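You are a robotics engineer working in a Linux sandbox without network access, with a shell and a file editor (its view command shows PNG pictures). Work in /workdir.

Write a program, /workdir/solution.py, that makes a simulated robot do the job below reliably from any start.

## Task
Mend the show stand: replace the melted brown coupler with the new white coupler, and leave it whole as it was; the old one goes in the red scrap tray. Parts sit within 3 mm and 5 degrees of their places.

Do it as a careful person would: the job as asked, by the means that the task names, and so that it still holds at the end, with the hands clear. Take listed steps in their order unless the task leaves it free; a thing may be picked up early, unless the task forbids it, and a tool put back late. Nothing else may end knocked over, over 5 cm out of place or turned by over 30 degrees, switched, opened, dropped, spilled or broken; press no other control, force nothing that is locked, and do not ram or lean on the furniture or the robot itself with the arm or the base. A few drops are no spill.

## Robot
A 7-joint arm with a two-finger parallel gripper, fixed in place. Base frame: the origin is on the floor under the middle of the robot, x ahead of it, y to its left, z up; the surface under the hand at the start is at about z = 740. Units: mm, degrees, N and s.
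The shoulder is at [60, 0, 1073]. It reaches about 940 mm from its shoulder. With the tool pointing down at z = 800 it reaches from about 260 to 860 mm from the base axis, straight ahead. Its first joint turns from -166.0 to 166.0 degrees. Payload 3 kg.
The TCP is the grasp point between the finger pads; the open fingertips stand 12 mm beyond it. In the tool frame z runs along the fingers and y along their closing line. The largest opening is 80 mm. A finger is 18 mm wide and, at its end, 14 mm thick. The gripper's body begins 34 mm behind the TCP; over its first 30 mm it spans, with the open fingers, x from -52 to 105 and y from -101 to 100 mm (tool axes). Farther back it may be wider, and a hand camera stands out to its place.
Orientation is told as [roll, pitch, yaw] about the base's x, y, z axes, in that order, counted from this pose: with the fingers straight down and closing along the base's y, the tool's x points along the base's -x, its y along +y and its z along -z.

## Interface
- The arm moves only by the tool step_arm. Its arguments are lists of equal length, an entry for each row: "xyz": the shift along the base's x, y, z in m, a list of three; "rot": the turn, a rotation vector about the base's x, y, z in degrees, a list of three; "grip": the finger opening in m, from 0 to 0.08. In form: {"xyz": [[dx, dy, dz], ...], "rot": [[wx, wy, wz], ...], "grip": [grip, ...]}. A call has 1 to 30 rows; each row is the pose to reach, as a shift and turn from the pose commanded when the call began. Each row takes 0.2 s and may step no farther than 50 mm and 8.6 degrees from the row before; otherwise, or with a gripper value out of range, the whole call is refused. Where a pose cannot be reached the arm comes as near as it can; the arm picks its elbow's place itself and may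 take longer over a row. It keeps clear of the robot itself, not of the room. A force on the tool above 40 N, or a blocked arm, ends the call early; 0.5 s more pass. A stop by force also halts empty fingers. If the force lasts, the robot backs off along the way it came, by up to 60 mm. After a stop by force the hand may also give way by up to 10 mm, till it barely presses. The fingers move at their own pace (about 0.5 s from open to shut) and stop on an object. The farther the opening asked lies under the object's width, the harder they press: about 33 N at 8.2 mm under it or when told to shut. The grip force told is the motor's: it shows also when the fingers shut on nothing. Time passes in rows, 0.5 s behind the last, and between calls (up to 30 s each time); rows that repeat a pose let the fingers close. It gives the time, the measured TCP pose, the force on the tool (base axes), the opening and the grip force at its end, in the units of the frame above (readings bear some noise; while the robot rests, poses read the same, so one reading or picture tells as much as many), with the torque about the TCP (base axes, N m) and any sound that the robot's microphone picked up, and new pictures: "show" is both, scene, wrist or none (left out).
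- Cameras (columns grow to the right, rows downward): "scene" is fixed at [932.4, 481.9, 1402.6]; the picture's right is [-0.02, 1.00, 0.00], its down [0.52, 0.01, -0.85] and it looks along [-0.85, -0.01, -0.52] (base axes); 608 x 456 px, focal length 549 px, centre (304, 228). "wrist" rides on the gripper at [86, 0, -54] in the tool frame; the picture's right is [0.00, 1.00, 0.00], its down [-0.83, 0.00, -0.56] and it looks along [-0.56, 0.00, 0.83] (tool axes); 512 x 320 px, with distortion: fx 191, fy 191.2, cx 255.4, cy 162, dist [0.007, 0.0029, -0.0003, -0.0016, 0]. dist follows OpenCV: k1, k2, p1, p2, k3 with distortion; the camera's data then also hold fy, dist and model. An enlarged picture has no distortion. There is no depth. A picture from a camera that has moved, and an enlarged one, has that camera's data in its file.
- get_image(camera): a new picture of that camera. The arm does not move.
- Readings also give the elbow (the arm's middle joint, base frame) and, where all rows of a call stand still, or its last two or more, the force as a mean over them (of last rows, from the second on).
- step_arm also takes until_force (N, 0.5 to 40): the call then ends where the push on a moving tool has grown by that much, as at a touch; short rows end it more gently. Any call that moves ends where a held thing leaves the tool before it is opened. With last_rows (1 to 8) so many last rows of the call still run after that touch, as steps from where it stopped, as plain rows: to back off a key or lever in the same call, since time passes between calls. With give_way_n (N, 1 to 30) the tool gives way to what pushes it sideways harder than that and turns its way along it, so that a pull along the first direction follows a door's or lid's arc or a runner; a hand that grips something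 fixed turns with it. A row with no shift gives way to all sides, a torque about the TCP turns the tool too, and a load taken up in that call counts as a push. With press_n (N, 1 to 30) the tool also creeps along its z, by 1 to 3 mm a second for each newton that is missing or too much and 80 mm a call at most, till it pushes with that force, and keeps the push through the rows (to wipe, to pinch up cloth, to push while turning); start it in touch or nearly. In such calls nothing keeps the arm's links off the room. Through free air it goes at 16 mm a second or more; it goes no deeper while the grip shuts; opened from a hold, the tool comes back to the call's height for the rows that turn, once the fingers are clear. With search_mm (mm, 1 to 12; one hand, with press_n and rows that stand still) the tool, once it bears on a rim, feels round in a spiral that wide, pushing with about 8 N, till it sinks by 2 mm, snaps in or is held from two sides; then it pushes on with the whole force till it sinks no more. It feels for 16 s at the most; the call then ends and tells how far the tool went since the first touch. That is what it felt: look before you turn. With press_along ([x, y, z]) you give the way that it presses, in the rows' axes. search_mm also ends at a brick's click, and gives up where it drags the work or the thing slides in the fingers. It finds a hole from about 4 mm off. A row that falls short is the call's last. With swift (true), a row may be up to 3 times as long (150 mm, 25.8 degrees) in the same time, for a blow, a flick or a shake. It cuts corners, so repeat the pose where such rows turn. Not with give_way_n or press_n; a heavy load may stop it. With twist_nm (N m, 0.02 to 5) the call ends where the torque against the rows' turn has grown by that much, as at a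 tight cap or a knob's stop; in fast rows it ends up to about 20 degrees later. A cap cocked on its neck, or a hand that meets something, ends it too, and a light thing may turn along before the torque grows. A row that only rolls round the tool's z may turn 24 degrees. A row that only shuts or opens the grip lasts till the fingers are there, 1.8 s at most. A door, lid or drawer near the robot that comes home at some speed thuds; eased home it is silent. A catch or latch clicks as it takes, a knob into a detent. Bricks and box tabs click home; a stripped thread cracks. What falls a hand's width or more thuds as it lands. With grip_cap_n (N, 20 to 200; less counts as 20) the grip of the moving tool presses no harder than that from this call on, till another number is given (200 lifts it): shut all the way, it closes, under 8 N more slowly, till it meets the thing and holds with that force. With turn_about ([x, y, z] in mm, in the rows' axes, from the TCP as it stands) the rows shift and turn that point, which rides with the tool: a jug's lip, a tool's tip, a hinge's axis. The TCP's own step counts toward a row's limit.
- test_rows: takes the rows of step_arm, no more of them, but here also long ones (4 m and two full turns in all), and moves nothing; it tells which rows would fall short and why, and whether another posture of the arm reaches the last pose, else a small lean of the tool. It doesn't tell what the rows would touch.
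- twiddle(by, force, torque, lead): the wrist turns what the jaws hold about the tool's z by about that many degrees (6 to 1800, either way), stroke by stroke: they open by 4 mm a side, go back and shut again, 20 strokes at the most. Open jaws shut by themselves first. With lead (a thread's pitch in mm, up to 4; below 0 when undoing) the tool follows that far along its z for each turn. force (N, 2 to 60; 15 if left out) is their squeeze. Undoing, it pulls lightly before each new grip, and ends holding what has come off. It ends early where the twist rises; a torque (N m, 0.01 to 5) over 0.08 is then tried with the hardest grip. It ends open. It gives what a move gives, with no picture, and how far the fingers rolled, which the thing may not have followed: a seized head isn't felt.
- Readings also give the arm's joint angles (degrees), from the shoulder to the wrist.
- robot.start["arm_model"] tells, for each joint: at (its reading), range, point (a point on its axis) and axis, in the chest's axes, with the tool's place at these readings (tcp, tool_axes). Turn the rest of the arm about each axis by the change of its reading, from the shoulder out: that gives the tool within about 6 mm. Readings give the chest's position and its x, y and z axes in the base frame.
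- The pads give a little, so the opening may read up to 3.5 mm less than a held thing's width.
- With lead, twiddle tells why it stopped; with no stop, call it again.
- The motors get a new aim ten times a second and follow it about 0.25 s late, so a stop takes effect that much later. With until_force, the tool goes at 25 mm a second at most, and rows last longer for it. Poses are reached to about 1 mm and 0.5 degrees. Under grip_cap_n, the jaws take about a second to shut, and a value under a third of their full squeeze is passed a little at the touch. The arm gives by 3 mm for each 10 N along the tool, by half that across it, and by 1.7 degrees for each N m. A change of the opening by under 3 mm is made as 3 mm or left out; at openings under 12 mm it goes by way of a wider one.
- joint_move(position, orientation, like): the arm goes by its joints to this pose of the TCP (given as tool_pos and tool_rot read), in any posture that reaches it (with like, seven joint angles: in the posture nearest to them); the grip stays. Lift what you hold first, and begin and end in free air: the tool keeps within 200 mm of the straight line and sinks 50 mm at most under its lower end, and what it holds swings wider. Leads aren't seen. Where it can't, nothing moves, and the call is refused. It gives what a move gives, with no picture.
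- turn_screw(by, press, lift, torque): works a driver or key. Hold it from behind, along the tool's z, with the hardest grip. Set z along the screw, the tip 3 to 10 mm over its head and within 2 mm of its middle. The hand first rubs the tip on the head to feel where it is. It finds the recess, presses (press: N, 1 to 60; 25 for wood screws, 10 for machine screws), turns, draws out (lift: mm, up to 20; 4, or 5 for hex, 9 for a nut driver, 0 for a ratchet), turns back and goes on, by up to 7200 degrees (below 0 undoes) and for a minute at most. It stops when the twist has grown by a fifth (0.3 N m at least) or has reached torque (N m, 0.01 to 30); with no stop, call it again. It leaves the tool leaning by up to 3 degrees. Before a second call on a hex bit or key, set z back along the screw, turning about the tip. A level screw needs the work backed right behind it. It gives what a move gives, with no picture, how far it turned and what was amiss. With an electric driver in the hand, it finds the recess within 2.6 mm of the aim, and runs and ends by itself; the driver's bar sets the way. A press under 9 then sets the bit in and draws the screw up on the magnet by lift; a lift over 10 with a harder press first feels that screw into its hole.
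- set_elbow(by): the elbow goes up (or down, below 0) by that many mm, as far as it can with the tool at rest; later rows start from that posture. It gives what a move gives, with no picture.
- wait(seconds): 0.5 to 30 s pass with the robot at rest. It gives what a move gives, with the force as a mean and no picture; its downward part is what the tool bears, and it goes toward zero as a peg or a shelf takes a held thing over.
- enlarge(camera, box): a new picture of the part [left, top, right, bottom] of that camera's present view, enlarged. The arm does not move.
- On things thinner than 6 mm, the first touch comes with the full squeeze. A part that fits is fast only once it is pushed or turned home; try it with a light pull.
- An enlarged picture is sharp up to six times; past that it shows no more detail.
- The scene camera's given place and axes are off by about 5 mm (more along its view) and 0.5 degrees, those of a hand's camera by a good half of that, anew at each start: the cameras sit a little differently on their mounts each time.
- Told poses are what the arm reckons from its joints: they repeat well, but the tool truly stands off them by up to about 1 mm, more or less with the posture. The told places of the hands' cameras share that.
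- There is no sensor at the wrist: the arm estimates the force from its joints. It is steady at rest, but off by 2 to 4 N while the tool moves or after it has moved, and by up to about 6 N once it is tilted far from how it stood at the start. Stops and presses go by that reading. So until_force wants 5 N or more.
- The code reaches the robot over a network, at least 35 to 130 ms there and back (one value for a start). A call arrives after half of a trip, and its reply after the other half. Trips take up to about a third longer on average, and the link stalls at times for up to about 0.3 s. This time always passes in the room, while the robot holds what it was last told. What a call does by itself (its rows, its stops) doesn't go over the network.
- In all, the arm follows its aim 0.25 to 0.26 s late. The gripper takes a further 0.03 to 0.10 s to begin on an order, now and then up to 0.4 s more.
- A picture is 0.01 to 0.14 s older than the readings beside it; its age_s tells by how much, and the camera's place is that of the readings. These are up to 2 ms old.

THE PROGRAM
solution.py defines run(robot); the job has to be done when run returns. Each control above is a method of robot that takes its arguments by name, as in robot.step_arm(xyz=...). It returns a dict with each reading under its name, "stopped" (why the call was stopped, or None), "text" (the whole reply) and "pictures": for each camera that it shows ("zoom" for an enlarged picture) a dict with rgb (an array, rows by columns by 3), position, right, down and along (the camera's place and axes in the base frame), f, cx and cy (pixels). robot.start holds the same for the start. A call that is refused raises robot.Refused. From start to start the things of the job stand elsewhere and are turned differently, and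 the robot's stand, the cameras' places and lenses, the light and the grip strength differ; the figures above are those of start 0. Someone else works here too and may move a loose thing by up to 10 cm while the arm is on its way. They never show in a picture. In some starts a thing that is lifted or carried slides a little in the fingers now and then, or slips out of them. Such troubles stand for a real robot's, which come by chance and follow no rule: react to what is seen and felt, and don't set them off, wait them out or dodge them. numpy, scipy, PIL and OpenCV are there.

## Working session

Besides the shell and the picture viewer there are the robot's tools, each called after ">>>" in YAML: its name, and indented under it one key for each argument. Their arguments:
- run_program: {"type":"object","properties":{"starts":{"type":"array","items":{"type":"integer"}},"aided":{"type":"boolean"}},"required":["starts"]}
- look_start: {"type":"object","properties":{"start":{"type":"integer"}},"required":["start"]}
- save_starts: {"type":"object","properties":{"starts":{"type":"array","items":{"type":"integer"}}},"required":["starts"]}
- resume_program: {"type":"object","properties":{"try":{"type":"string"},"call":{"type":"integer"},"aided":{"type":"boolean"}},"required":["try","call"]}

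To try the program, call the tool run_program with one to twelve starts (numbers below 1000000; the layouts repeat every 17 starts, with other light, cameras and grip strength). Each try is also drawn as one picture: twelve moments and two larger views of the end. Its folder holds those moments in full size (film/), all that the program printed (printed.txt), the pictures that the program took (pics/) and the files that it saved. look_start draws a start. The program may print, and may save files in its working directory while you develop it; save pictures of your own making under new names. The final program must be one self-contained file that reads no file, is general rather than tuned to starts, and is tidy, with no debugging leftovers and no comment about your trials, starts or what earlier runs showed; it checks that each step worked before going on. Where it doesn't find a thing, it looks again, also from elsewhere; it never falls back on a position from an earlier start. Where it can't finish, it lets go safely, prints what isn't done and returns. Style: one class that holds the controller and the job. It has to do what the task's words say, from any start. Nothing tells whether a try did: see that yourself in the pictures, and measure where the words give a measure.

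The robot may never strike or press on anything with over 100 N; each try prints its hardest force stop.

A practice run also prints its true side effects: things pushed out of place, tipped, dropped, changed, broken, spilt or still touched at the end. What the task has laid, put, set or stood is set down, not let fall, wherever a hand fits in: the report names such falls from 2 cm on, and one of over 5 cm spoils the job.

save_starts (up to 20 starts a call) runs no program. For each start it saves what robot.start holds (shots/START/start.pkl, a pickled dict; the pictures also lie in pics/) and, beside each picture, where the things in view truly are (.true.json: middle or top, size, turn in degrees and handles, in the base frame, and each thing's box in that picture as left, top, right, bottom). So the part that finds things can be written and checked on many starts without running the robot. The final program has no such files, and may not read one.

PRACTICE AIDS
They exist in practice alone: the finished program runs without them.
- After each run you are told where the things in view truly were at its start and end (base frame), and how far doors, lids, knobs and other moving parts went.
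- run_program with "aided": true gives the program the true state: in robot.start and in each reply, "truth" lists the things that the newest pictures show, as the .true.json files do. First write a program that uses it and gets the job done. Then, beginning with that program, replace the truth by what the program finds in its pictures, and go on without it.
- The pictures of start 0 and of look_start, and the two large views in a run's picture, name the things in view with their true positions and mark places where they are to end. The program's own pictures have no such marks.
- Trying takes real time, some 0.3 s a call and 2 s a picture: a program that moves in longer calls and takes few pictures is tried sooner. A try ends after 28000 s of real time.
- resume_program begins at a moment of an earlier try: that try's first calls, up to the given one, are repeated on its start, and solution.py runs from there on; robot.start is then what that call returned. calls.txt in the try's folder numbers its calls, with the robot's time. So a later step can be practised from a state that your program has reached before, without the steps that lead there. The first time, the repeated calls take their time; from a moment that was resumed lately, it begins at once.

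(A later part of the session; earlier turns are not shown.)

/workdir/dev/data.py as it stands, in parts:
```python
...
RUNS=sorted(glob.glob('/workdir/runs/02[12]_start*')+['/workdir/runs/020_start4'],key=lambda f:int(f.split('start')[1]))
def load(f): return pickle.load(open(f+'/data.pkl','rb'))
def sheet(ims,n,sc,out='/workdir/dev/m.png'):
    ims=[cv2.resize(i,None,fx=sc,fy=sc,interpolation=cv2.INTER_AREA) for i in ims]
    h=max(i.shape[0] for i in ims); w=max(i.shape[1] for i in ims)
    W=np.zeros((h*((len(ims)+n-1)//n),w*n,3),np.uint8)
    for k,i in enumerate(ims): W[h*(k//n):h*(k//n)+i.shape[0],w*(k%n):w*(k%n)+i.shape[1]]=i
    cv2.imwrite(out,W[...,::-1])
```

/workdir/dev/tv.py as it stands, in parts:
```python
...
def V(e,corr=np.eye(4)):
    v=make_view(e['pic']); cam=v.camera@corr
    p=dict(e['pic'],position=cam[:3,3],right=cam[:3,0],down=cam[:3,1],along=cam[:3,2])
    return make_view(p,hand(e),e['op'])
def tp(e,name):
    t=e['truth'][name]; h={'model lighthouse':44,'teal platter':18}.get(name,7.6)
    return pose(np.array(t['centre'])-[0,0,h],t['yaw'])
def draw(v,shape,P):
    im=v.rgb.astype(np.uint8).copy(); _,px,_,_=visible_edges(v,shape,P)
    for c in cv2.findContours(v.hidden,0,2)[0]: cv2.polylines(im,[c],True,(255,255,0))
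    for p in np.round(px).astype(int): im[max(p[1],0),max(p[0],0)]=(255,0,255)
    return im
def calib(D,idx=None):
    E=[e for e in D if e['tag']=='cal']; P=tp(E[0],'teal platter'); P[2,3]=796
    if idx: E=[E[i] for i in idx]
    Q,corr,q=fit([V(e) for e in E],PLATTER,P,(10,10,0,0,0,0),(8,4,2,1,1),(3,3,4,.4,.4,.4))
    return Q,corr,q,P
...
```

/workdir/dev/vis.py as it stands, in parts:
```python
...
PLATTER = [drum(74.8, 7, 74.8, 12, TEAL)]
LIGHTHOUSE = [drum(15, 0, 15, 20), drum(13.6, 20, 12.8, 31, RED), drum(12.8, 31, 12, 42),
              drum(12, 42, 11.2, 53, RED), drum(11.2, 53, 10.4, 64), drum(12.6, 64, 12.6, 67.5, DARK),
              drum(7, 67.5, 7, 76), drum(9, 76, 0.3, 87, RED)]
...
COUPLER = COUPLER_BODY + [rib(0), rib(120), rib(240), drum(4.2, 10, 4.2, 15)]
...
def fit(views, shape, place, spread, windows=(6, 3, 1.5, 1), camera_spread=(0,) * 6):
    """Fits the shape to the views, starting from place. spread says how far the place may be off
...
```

```bash
cd /workdir; cat dev/aided.py; cat dev/tv.py; cat dev/data.py; cat dev/sum.sh; cat dev/mont.py
```

```text
import numpy as np, cv2, pickle
from scipy.spatial.transform import Rotation as Rot
def rz(a): return Rot.from_euler('ZY',a if isinstance(a,tuple) else (a,0),degrees=True)
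class Lost(Exception): pass
class J:
    def __init__(s,robot):
        s.robot=robot; s.now=robot.start; s.grip=80; s.aim=s.pos; s.arot=s.rot; s.data=[]; s.held=None; s.seen={}
    @property
    def pos(s): return np.array(s.now['tool_pos'],float)
    @property
    def rot(s): return Rot.from_euler('xyz',s.now['tool_rot'],degrees=True)
    def log(s,tag=''):
        n=s.now
        print(tag,n['time_s'],n['tool_pos'],n['tool_rot'],'F',n['wrist_force'],'op',n['opening'],n['gripper_force'],(n['stopped'] or '')[:50], {k:v for k,v in n.items() if 'sound' in k or 'hear' in k})
    def move(s,pos=None,yaw=None,grip=None,step=30,hold=0,**kw):
        if grip is not None: s.grip=grip
        d=np.zeros(3) if pos is None else np.array(pos,float)-s.aim
        w=np.zeros(3) if yaw is None else (rz(yaw)*s.arot.inv()).as_rotvec(degrees=True)
        n=int(max(1,np.ceil(np.linalg.norm(d)/step),np.ceil(np.linalg.norm(w)/8)))
        fr=[(i+1)/n for i in range(n)]+[1]*hold; f0=0
        while fr:
            part,fr=fr[:30],fr[30:]
            s.now=s.robot.step_arm(xyz=[list((f-f0)*d/1000) for f in part],rot=[list((f-f0)*w) for f in part],grip=[s.grip/1000]*len(part),**kw)
            f0=part[-1]
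            if 'out of reach' in s.now['text']: print('SHORT',pos,yaw,s.now['text']); raise Lost()
            if s.now['stopped']: break
        if s.now['stopped'] or 'press_n' in kw: s.aim=s.pos; s.arot=s.rot
        else:
            s.aim=s.aim+d; s.aim+=.4*(s.pos-s.aim); s.arot=Rot.from_rotvec(w,degrees=True)*s.arot
            s.arot=Rot.from_rotvec(.4*(s.rot*s.arot.inv()).as_rotvec())*s.arot
        if s.now['stopped'] and 'until_force' not in kw: s.log('STOP')
        if s.held and s.now['opening']<10:
            s.robot.wait(seconds=1.5); r=s.shot('lost',None); s.robot.get_image(camera='scene'); s.log('LOST '+s.held); raise Lost()
        return s.now['stopped']
    def shot(s,tag,pt,half=0):
        t=s.rot.as_matrix()@np.diag([-1.,1,-1])
        if pt is None: r=s.robot.get_image(camera='wrist'); p=r['pictures']['wrist']
        else:
            v=t.T@(np.array(pt)-s.pos)-[86,0,-54]; z=v@[-.563,0,.8265]
            u=255.4+191*v[1]/z; w=162+191*(v@[-.8265,0,-.563])/z; h=min(160,max(27,191*half/z*np.linalg.norm(v)/z))
            u=np.clip(u,1.6*h,512-1.6*h); w=np.clip(w,h,320-h)
            r=s.robot.enlarge(camera='wrist',box=[int(u-1.6*h),int(w-h),int(u+1.6*h),int(w+h)]); p=r['pictures']['zoom']
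        s.seen={t['name']:t for t in r.get('truth',[])}
        s.data.append(dict(tag=tag,pic=p,pos=s.pos,rot=s.now['tool_rot'],op=s.now['opening'],truth=s.seen,pt=pt))
    def find(s,name,guess,tag,half):
        s.shot(tag,guess,half)
        if name not in s.seen: s.shot(tag+'_wide',None)
        return s.seen[name]
    def inhand(s,tag,half,dz):
        t=s.find(s.held,s.pos+[0,0,dz],tag,half)
        print('  inhand',tag,np.round(rz(-s.now['tool_rot'][2]).apply(t['centre']-s.pos),1),'yaw',round(t['yaw']-s.now['tool_rot'][2]),'tilt',t['tilt'],'op',s.now['opening'],s.now['gripper_force'])
    def pick(s,name,key,c,dz,op,half,yawf,hover=60):
        c=np.array(c,float); yaw=s.Y
        s.move([*s.pos[:2],max(s.pos[2],940)]); s.move([*c[:2],940],yaw,op)
        for k in range(5):
            s.move([*c[:2],c[2]+dz+hover],yaw,op,hold=3)
            t=s.find(name,c,key+'_hover',half); c2=np.array(t['centre']); y2=yawf(t)
            moved=np.linalg.norm(c2-c)>2 or abs(y2-yaw)>2; 
            if np.linalg.norm(c2-c)>2: print('MOVED',name,c,c2,t['yaw'],'hover')
            c=c2; yaw=y2
            if moved: continue
            s.move(c+[0,0,dz],yaw,step=15,hold=2)
            t=s.find(name,c,key+'_at',half); c2=np.array(t['centre'])
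            if np.linalg.norm(c2-c)<=2: break
            print('MOVED',name,c,c2,t['yaw'],'at'); c=c2; s.move(s.pos+[0,0,hover])
        s.move(grip=0); s.held=name
    def put(s,p,op,back=0):
        s.move(np.array(p)+[0,0,10],step=20); s.move(np.array(p)-[0,0,8],until_force=6); s.log('put '+s.held); s.held=None
        if back: s.move(s.aim+[0,0,back])
        s.move(grip=op); s.move(s.aim+[0,0,60],step=20)
def job(s):
    T={t['name']:t for t in s.robot.start['truth']}
    c=np.array(T['teal platter']['centre']); x,y=c[:2]; by=T['teal platter']['yaw']; B=rz(by)
    s.Y=Y=np.degrees(np.arctan2(y,x-60)); n=rz(Y).apply([1,0,0])
    LH,PL,OLD,NEW='model lighthouse','teal platter','melted brown coupler','new white coupler'
    def jm():
        s.now=s.robot.joint_move(position=list((c-n*60)[:2])+[1080],orientation=[0,0,Y],like=[Y,10,0,100,0,70,0]); s.aim=s.pos; s.arot=s.rot
    try: jm()
    except s.robot.Refused:
        print('detour'); z0=s.pos[2]
        for a,r,z,w in [(140,470,z0,60),(155,450,z0,100),(180,420,z0,130),(180,120,1350,130),(140,120,1350,100),(110,120,1350,90),(80,120,1350,80),(70,480,1200,70)]:
            s.move([60+r*np.cos(np.radians(a)),r*np.sin(np.radians(a)),z],w)
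        print(s.now['joint angles']); jm()
    s.move([*(c-n*60)[:2],1080],(Y,34),80,hold=2); s.shot('survey',None); print(s.now['joint angles'])
    for a,z,b in((-80,960,0),(80,960,0),(0,1040,0),(0,960,0),(0,860,90)):
        if b: s.move([*(c-n*b)[:2],960],Y+a)
        s.move([*(c-n*b)[:2],z],Y+a,hold=2); s.shot('cal',[x,y,810],85)
    s.move([*s.pos[:2],960])
    L=c+B.apply([60,-270,0]); 
    if np.linalg.norm((L-T[NEW]['centre'])[:2])<170: L=c+B.apply([-170,0,0])
    P=c+B.apply([-130,-200,0]); tray=T['scrap tray']
    if np.linalg.norm((L-tray['top'])[:2])<190: L=c+B.apply([-170,0,0])
    s.pick(LH,'lh',[x,y,866],14,55,50,lambda t:Y); s.move([x,y,905],step=10); s.inhand('lh_hand',45,-14)
    s.move([*L[:2],905]); s.move([*L[:2],815]); s.inhand('lh_hand2',45,-14); s.put([*L[:2],798],55); s.shot('lh_left',[*L[:2],784],50)
    s.pick(PL,'pl',[x,y,814],10,70,85,lambda t:Y); s.move([x,y,850],step=8); s.inhand('pl_hand',60,-10)
    s.move([*P[:2],850]); s.move([*P[:2],785]); s.inhand('pl_hand2',60,-10); s.put([*P[:2],768],70); s.shot('pl_left',[*P[:2],757],85)
    s.move([*P[:2],940]); s.move([*(c+n*65)[:2],940],grip=45); s.move([*(c+n*65)[:2],850],hold=2); s.shot('old_top',[x,y,796],22)
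    s.pick(OLD,'old',[x,y,794],-1,45,22,lambda t:Y); s.move([x,y,830],step=3); s.inhand('old_hand',22,0)
    s.move([x,y,860]); tp=np.array(tray['top']); s.move([*tp[:2],860],hold=2); t=s.find('scrap tray',tp,'tray',80)
    if np.linalg.norm(tp-t['top'])>2: print('MOVED tray',tp,t['top'])
    tp=np.array(t['top']); ty=(t['yaw']+90-Y+90)%180-90+Y; s.move([*tp[:2],860],ty); s.inhand('old_hand2',22,0); s.put([*tp[:2],756],38,1.5); s.shot('old_left',tp,60)
    w=np.array(T[NEW]['centre']); s.move([*s.pos[:2],940]); o=min(65,785-np.hypot(w[0]-60,w[1])); s.move([*(w+n*o)[:2],940],Y,45); s.move([*(w+n*o)[:2],830],hold=2); t=s.find(NEW,w,'new_top',25)
    def yf(t):
        out=(np.array(t['centre'])-c)[:2]; want=np.degrees(np.arctan2(-out[1],-out[0])) if np.linalg.norm(out)<190 else Y
        return Y+(want-Y+180)%360-180
    s.pick(NEW,'new',t['centre'],7,45,22,yf); off=s.seen[NEW]['yaw']-s.now['tool_rot'][2]
    s.move([*s.pos[:2],770],step=10); s.inhand('new_hand',22,-6); s.move([*s.pos[:2],850]); my=(by-off-Y+60)%120-60+Y
    s.move([x,y,850],my); s.move([x,y,818],hold=2); s.inhand('new_hand2',30,-12)
    s.move([x,y,800],until_force=6); s.log('touch'); s.move(hold=10,press_n=18); s.log('press'); s.move(hold=5,press_n=28); s.log('press'); s.move(hold=6,press_n=2); s.log('unload'); s.held=None
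    s.move(grip=45); s.move([x,y,830],step=15); s.move([x,y,830],hold=2); s.shot('new_on',[x,y,794],22)
    s.move(grip=0); s.move([x,y,805],until_force=6); s.log('tip'); s.move(hold=10,press_n=30); s.log('tip press'); s.move(hold=6,press_n=2); s.log('unload'); s.move([x,y,850],grip=0)
    s.pick(PL,'pl2',[*P[:2],757],11,70,85,lambda t:Y); s.move([*s.pos[:2],850],step=15); s.move([x,y,850]); s.inhand('pl_hand3',60,-10); s.put([x,y,824],70); s.shot('pl_on',[x,y,814],85)
    s.pick(LH,'lh2',[*L[:2],784],14,55,50,lambda t:Y); s.move([*s.pos[:2],910],step=15); s.move([x,y,910]); s.inhand('lh_hand3',45,-14); s.put([x,y,880],55); s.move([x,y,960]); s.shot('end',[x,y,850],70)
def run(robot):
    import sys; sys.stdout=open('log.txt','w',buffering=1)
    s=J(robot)
    try: job(s)
    except Lost: print({k:(v.get('centre'),v.get('tilt')) for k,v in s.seen.items() if 'plug' not in k and 'lead' not in k})
    finally: pickle.dump(dict(data=s.data,start=robot.start),open('data.pkl','wb'))
from data import *
from vis import *
def hand(e):
    h=pose(e['pos']); h[:3,:3]=Rotation.from_euler('xyz',e['rot'],degrees=True).as_matrix(); return h
def V(e,corr=np.eye(4)):
    v=make_view(e['pic']); cam=v.camera@corr
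    p=dict(e['pic'],position=cam[:3,3],right=cam[:3,0],down=cam[:3,1],along=cam[:3,2])
    return make_view(p,hand(e),e['op'])
def tp(e,name):
    t=e['truth'][name]; h={'model lighthouse':44,'teal platter':18}.get(name,7.6)
    return pose(np.array(t['centre'])-[0,0,h],t['yaw'])
def draw(v,shape,P):
    im=v.rgb.astype(np.uint8).copy(); _,px,_,_=visible_edges(v,shape,P)
    for c in cv2.findContours(v.hidden,0,2)[0]: cv2.polylines(im,[c],True,(255,255,0))
    for p in np.round(px).astype(int): im[max(p[1],0),max(p[0],0)]=(255,0,255)
    return im
def calib(D,idx=None):
    E=[e for e in D if e['tag']=='cal']; P=tp(E[0],'teal platter'); P[2,3]=796
    if idx: E=[E[i] for i in idx]
    Q,corr,q=fit([V(e) for e in E],PLATTER,P,(10,10,0,0,0,0),(8,4,2,1,1),(3,3,4,.4,.4,.4))
    return Q,corr,q,P
if __name__=='__main__':
  import time
  for f in RUNS:
    D=load(f)['data']; t=time.time(); Q,corr,q,P=calib(D)
    print(f[-8:],np.round(Q[:2,3]-P[:2,3],2),np.round(corr[:3,3],1),np.round(Rotation.from_matrix(corr[:3,:3]).as_rotvec(degrees=True),2),round(q,2),round(time.time()-t,1))
import pickle,glob,numpy as np,cv2
RUNS=sorted(glob.glob('/workdir/runs/02[12]_start*')+['/workdir/runs/020_start4'],key=lambda f:int(f.split('start')[1]))
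def load(f): return pickle.load(open(f+'/data.pkl','rb'))
def sheet(ims,n,sc,out='/workdir/dev/m.png'):
    ims=[cv2.resize(i,None,fx=sc,fy=sc,interpolation=cv2.INTER_AREA) for i in ims]
    h=max(i.shape[0] for i in ims); w=max(i.shape[1] for i in ims)
    W=np.zeros((h*((len(ims)+n-1)//n),w*n,3),np.uint8)
    for k,i in enumerate(ims): W[h*(k//n):h*(k//n)+i.shape[0],w*(k%n):w*(k%n)+i.shape[1]]=i
    cv2.imwrite(out,W[...,::-1])
for d in runs/$1_*; do echo -n "$d: "; grep -E "MOVED|LOST|SHORT|detour|^\{" $d/log.txt | cut -c1-200; grep inhand $d/log.txt | python3 -c "
import sys,re
ref={'lh':-14.6,'pl':-10.4,'ol':.3,'ne':-6.5}
for l in sys.stdin:
    m=re.search(r'inhand (\S+) \[(.*)\].*tilt (\S+) op (\S+) (\S+)',l); v=[float(x) for x in m[2].split()]
    if abs(v[0])>1.6 or abs(v[1])>1.6 or abs(v[2]-ref[m[1][:2]])>1.4 or float(m[3])>1: print(l.strip())
print('grip',m[5])
"; done
import sys
from PIL import Image
out=sys.argv[1]; n=int(sys.argv[2]); sc=float(sys.argv[3]); fs=sys.argv[4:]
ims=[Image.open(f).convert('RGB') for f in fs]
ims=[i.resize((int(i.width*sc),int(i.height*sc)),Image.LANCZOS) for i in ims]
w=max(i.width for i in ims);h=max(i.height for i in ims)
W=Image.new('RGB',(w*n,h*((len(ims)+n-1)//n)))
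for k,i in enumerate(ims): W.paste(i,(w*(k%n),h*(k//n)))
W.save(out)
```

View /workdir/start0/pics/000_scene.png

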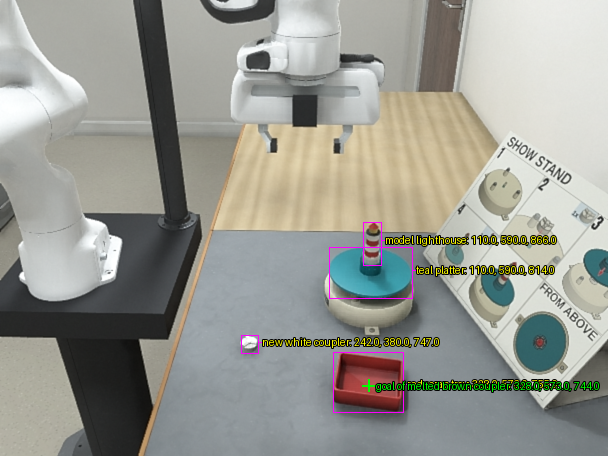

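```bash
cd /workdir/dev; python3 -c "
from data import *
ims=[]
for f in RUNS[:18]:
    D=load(f)['data']; ims.append([e for e in D if e['tag']=='survey'][0]['pic']['rgb'])
sheet(ims,3,1.0)
"; ls ../shots | head -80; ls ../shots/100 ../shots/100/pics; cat ../shots/100/pics/*scene*.true.json | head -c 3000; nproc
```

```text
0
1
10
100
101
102
103
104
105
106
107
108
109
11
110
111
112
113
114
115
116
117
118
119
12
120
121
122
123
124
125
126
127
128
129
13
130
131
132
133
134
135
136
137
138
139
14
15
16
2
3
4
5
6
7
8
9
../shots/100:
pics
start.pkl

../shots/100/pics:
000_scene.json
000_scene.png
000_scene.true.json
000_wrist.json
000_wrist.png
000_wrist.true.json
{"time_s": 0.0, "things": [{"name": "new white coupler", "centre": [183.0, 419.0, 747.0], "size": [28.0, 28.0, 15.0], "yaw": -50.0, "tilt": 0, "foot_top_z": [740.0, 755.0], "box": [276, 349, 290, 364]}, {"name": "teal platter", "centre": [10.0, 590.0, 814.0], "size": [150.0, 149.0, 35.0], "yaw": 0.0, "tilt": 0, "foot_top_z": [796.0, 831.0], "box": [309, 236, 377, 289]}, {"name": "model lighthouse", "centre": [10.0, 590.0, 866.0], "size": [30.0, 30.0, 87.0], "yaw": 0.0, "tilt": 0, "foot_top_z": [822.0, 909.0], "box": [337, 228, 351, 259]}, {"name": "scrap tray", "top": [195.0, 612.0, 744.0], "size": [94.0, 74.0], "yaw": 0.0}]}2
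```

View /workdir/dev/m.png

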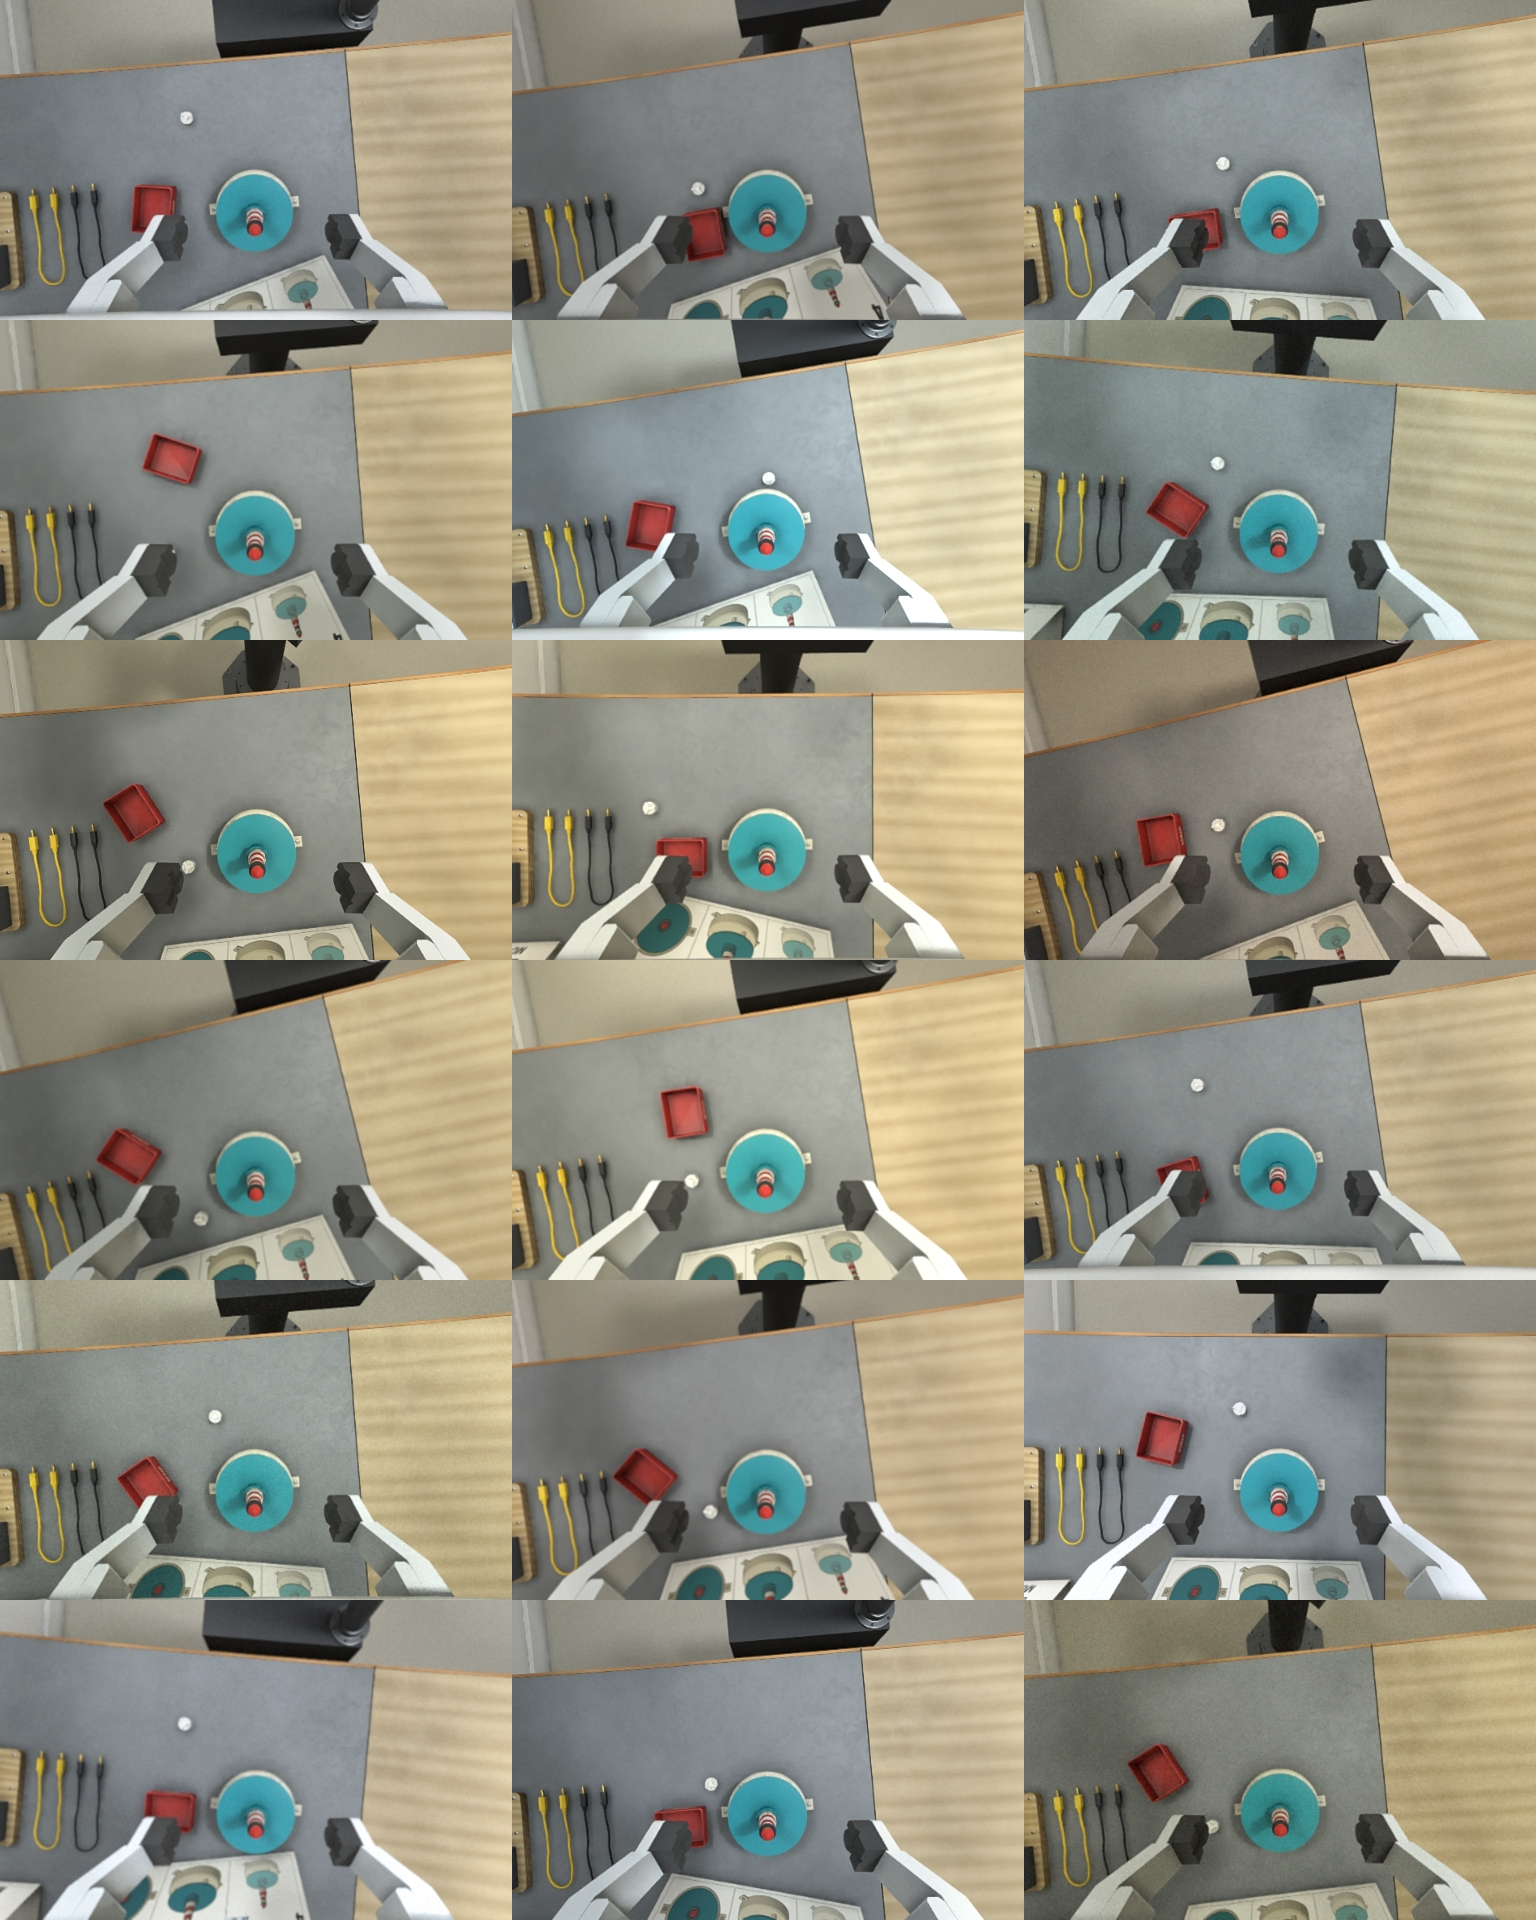

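```bash
cd /workdir/dev; python3 mont.py a.png 4 0.75 $(for i in $(seq 100 119); do echo ../shots/$i/pics/000_scene.png; done)
```

```text
(no output)
```

View /workdir/dev/a.png

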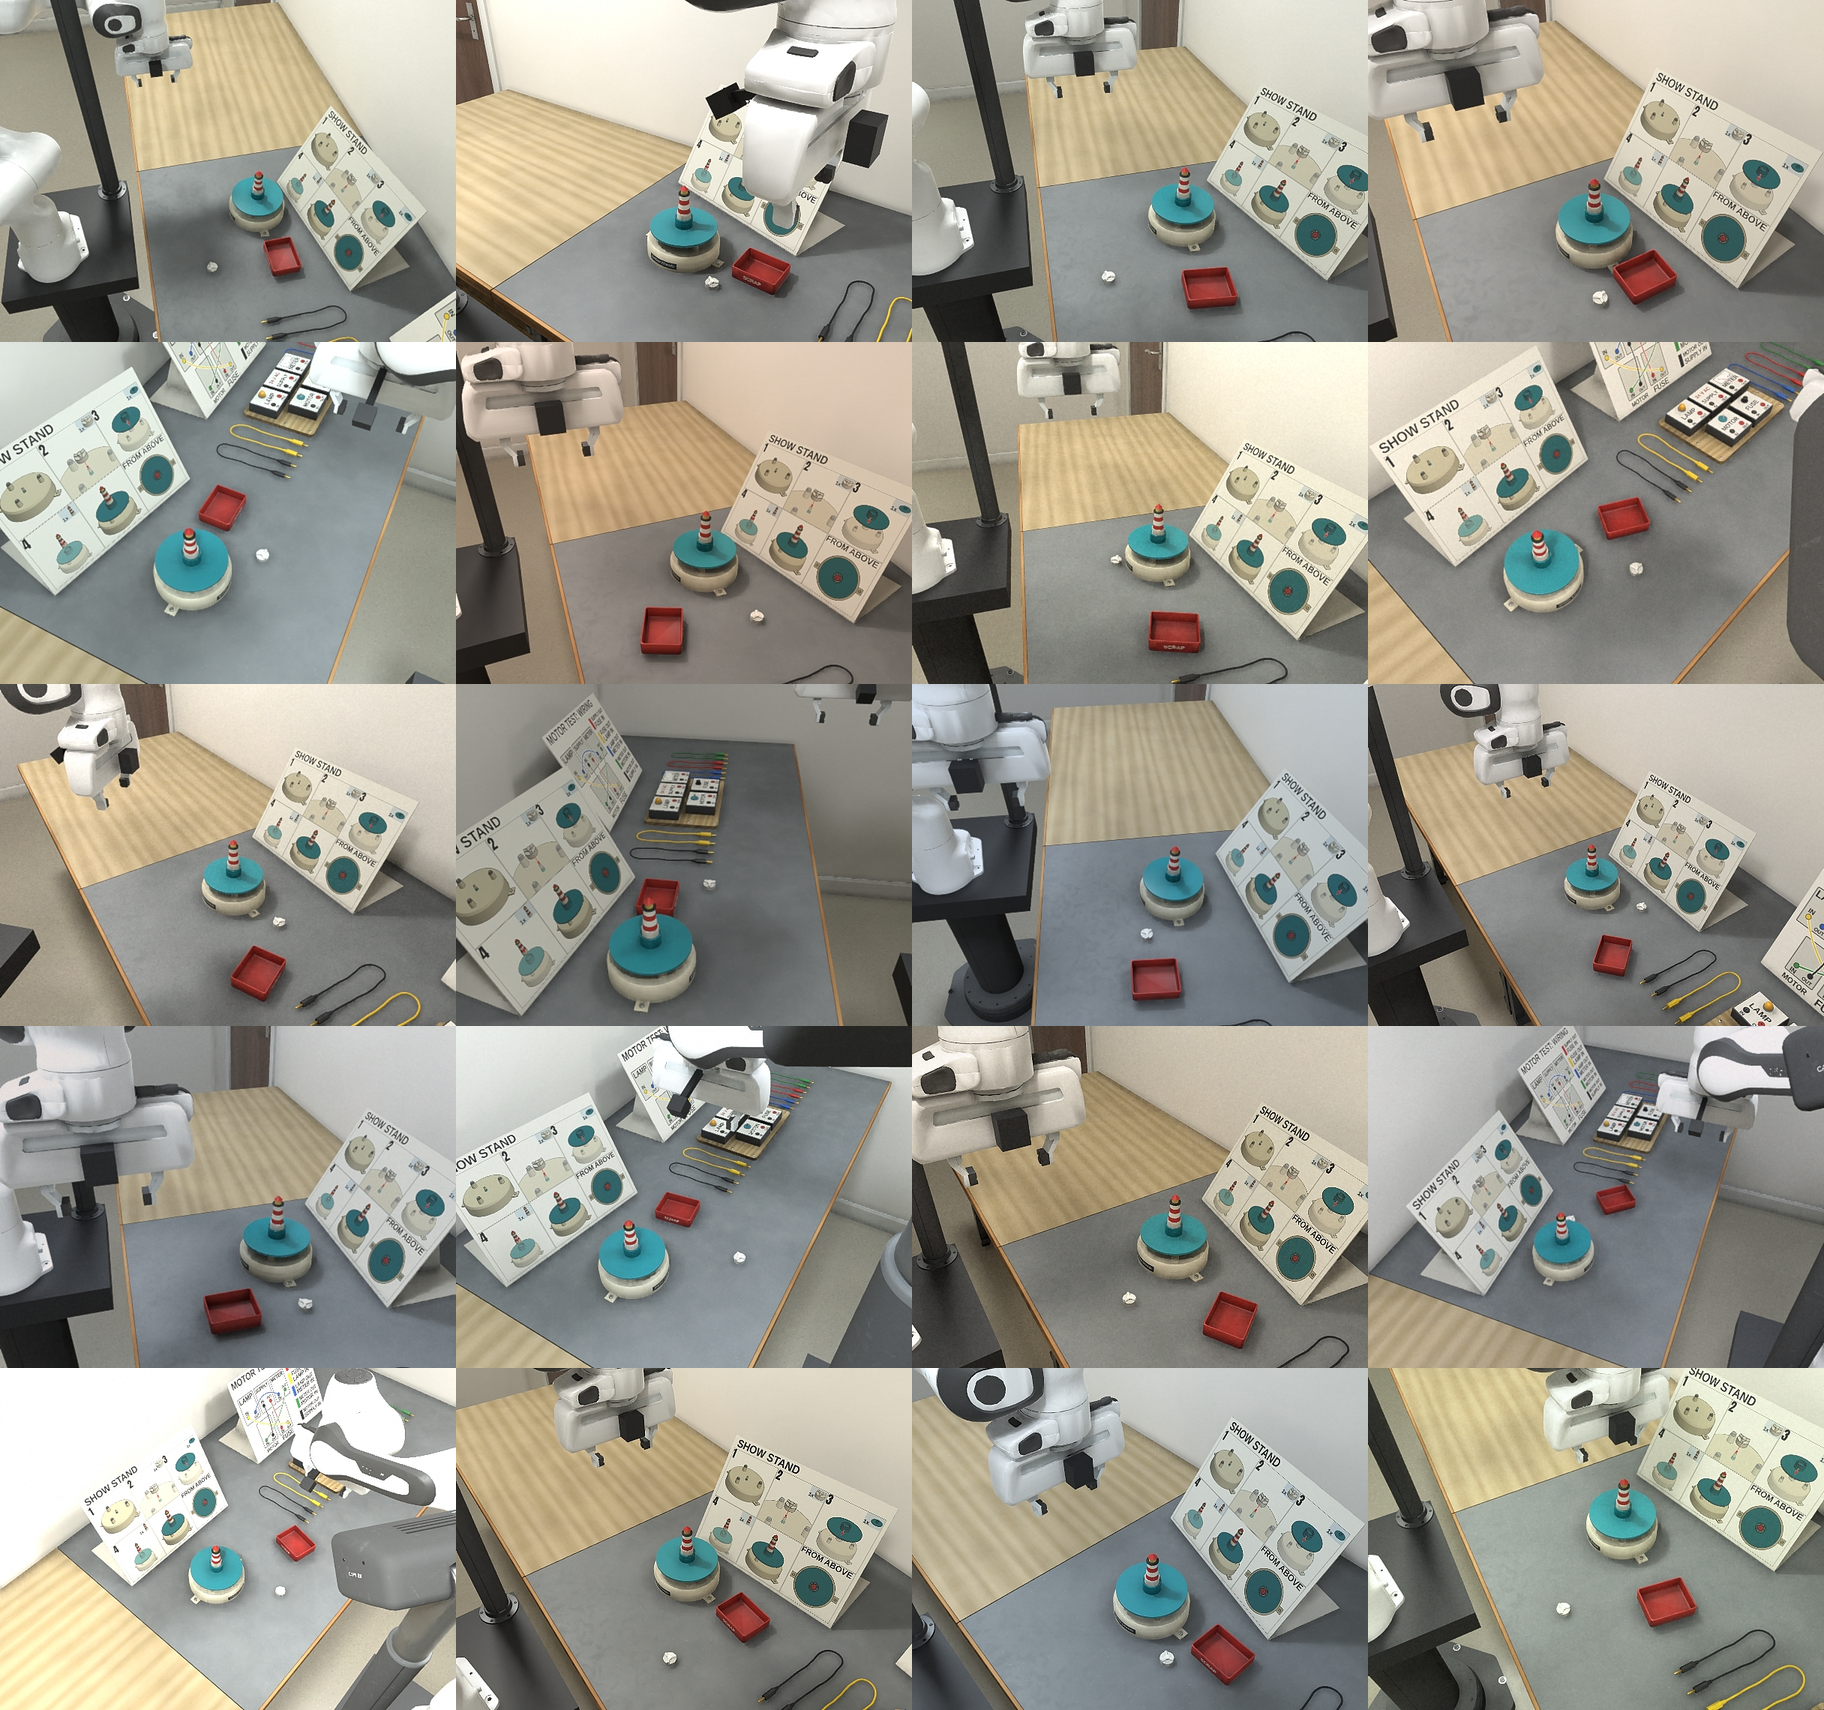

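```bash
cd /workdir/dev; cat > t1.py <<'E'
from tv import *
import sys
D=load(RUNS[int(sys.argv[1])])['data']; Q,corr,q,P=calib(D)
M={'lh':('model lighthouse',LIGHTHOUSE),'pl':('teal platter',PLATTER),'ol':('melted brown coupler',COUPLER),'ne':('new white coupler',COUPLER)}
ims=[]
for e in D:
    if e['tag'][:2] in M and M[e['tag'][:2]][0] in e['truth'] and e['pt'] is not None:
        n,s=M[e['tag'][:2]]; v=V(e,corr); P=tp(e,n)
        G,_,q=fit([v],s,P,(5,5,0,0,0,10 if s is COUPLER else 0),(3,1.5,1))
        im=draw(v,s,G); cv2.putText(im,f"{e['tag']} {np.round(G[:2,3]-P[:2,3],1)} {q:.2f}",(5,15),0,.55,(255,255,0),2); ims.append(im)
sheet(ims,4,.95)
E
python3 t1.py 2
```

```text
(no output)
```

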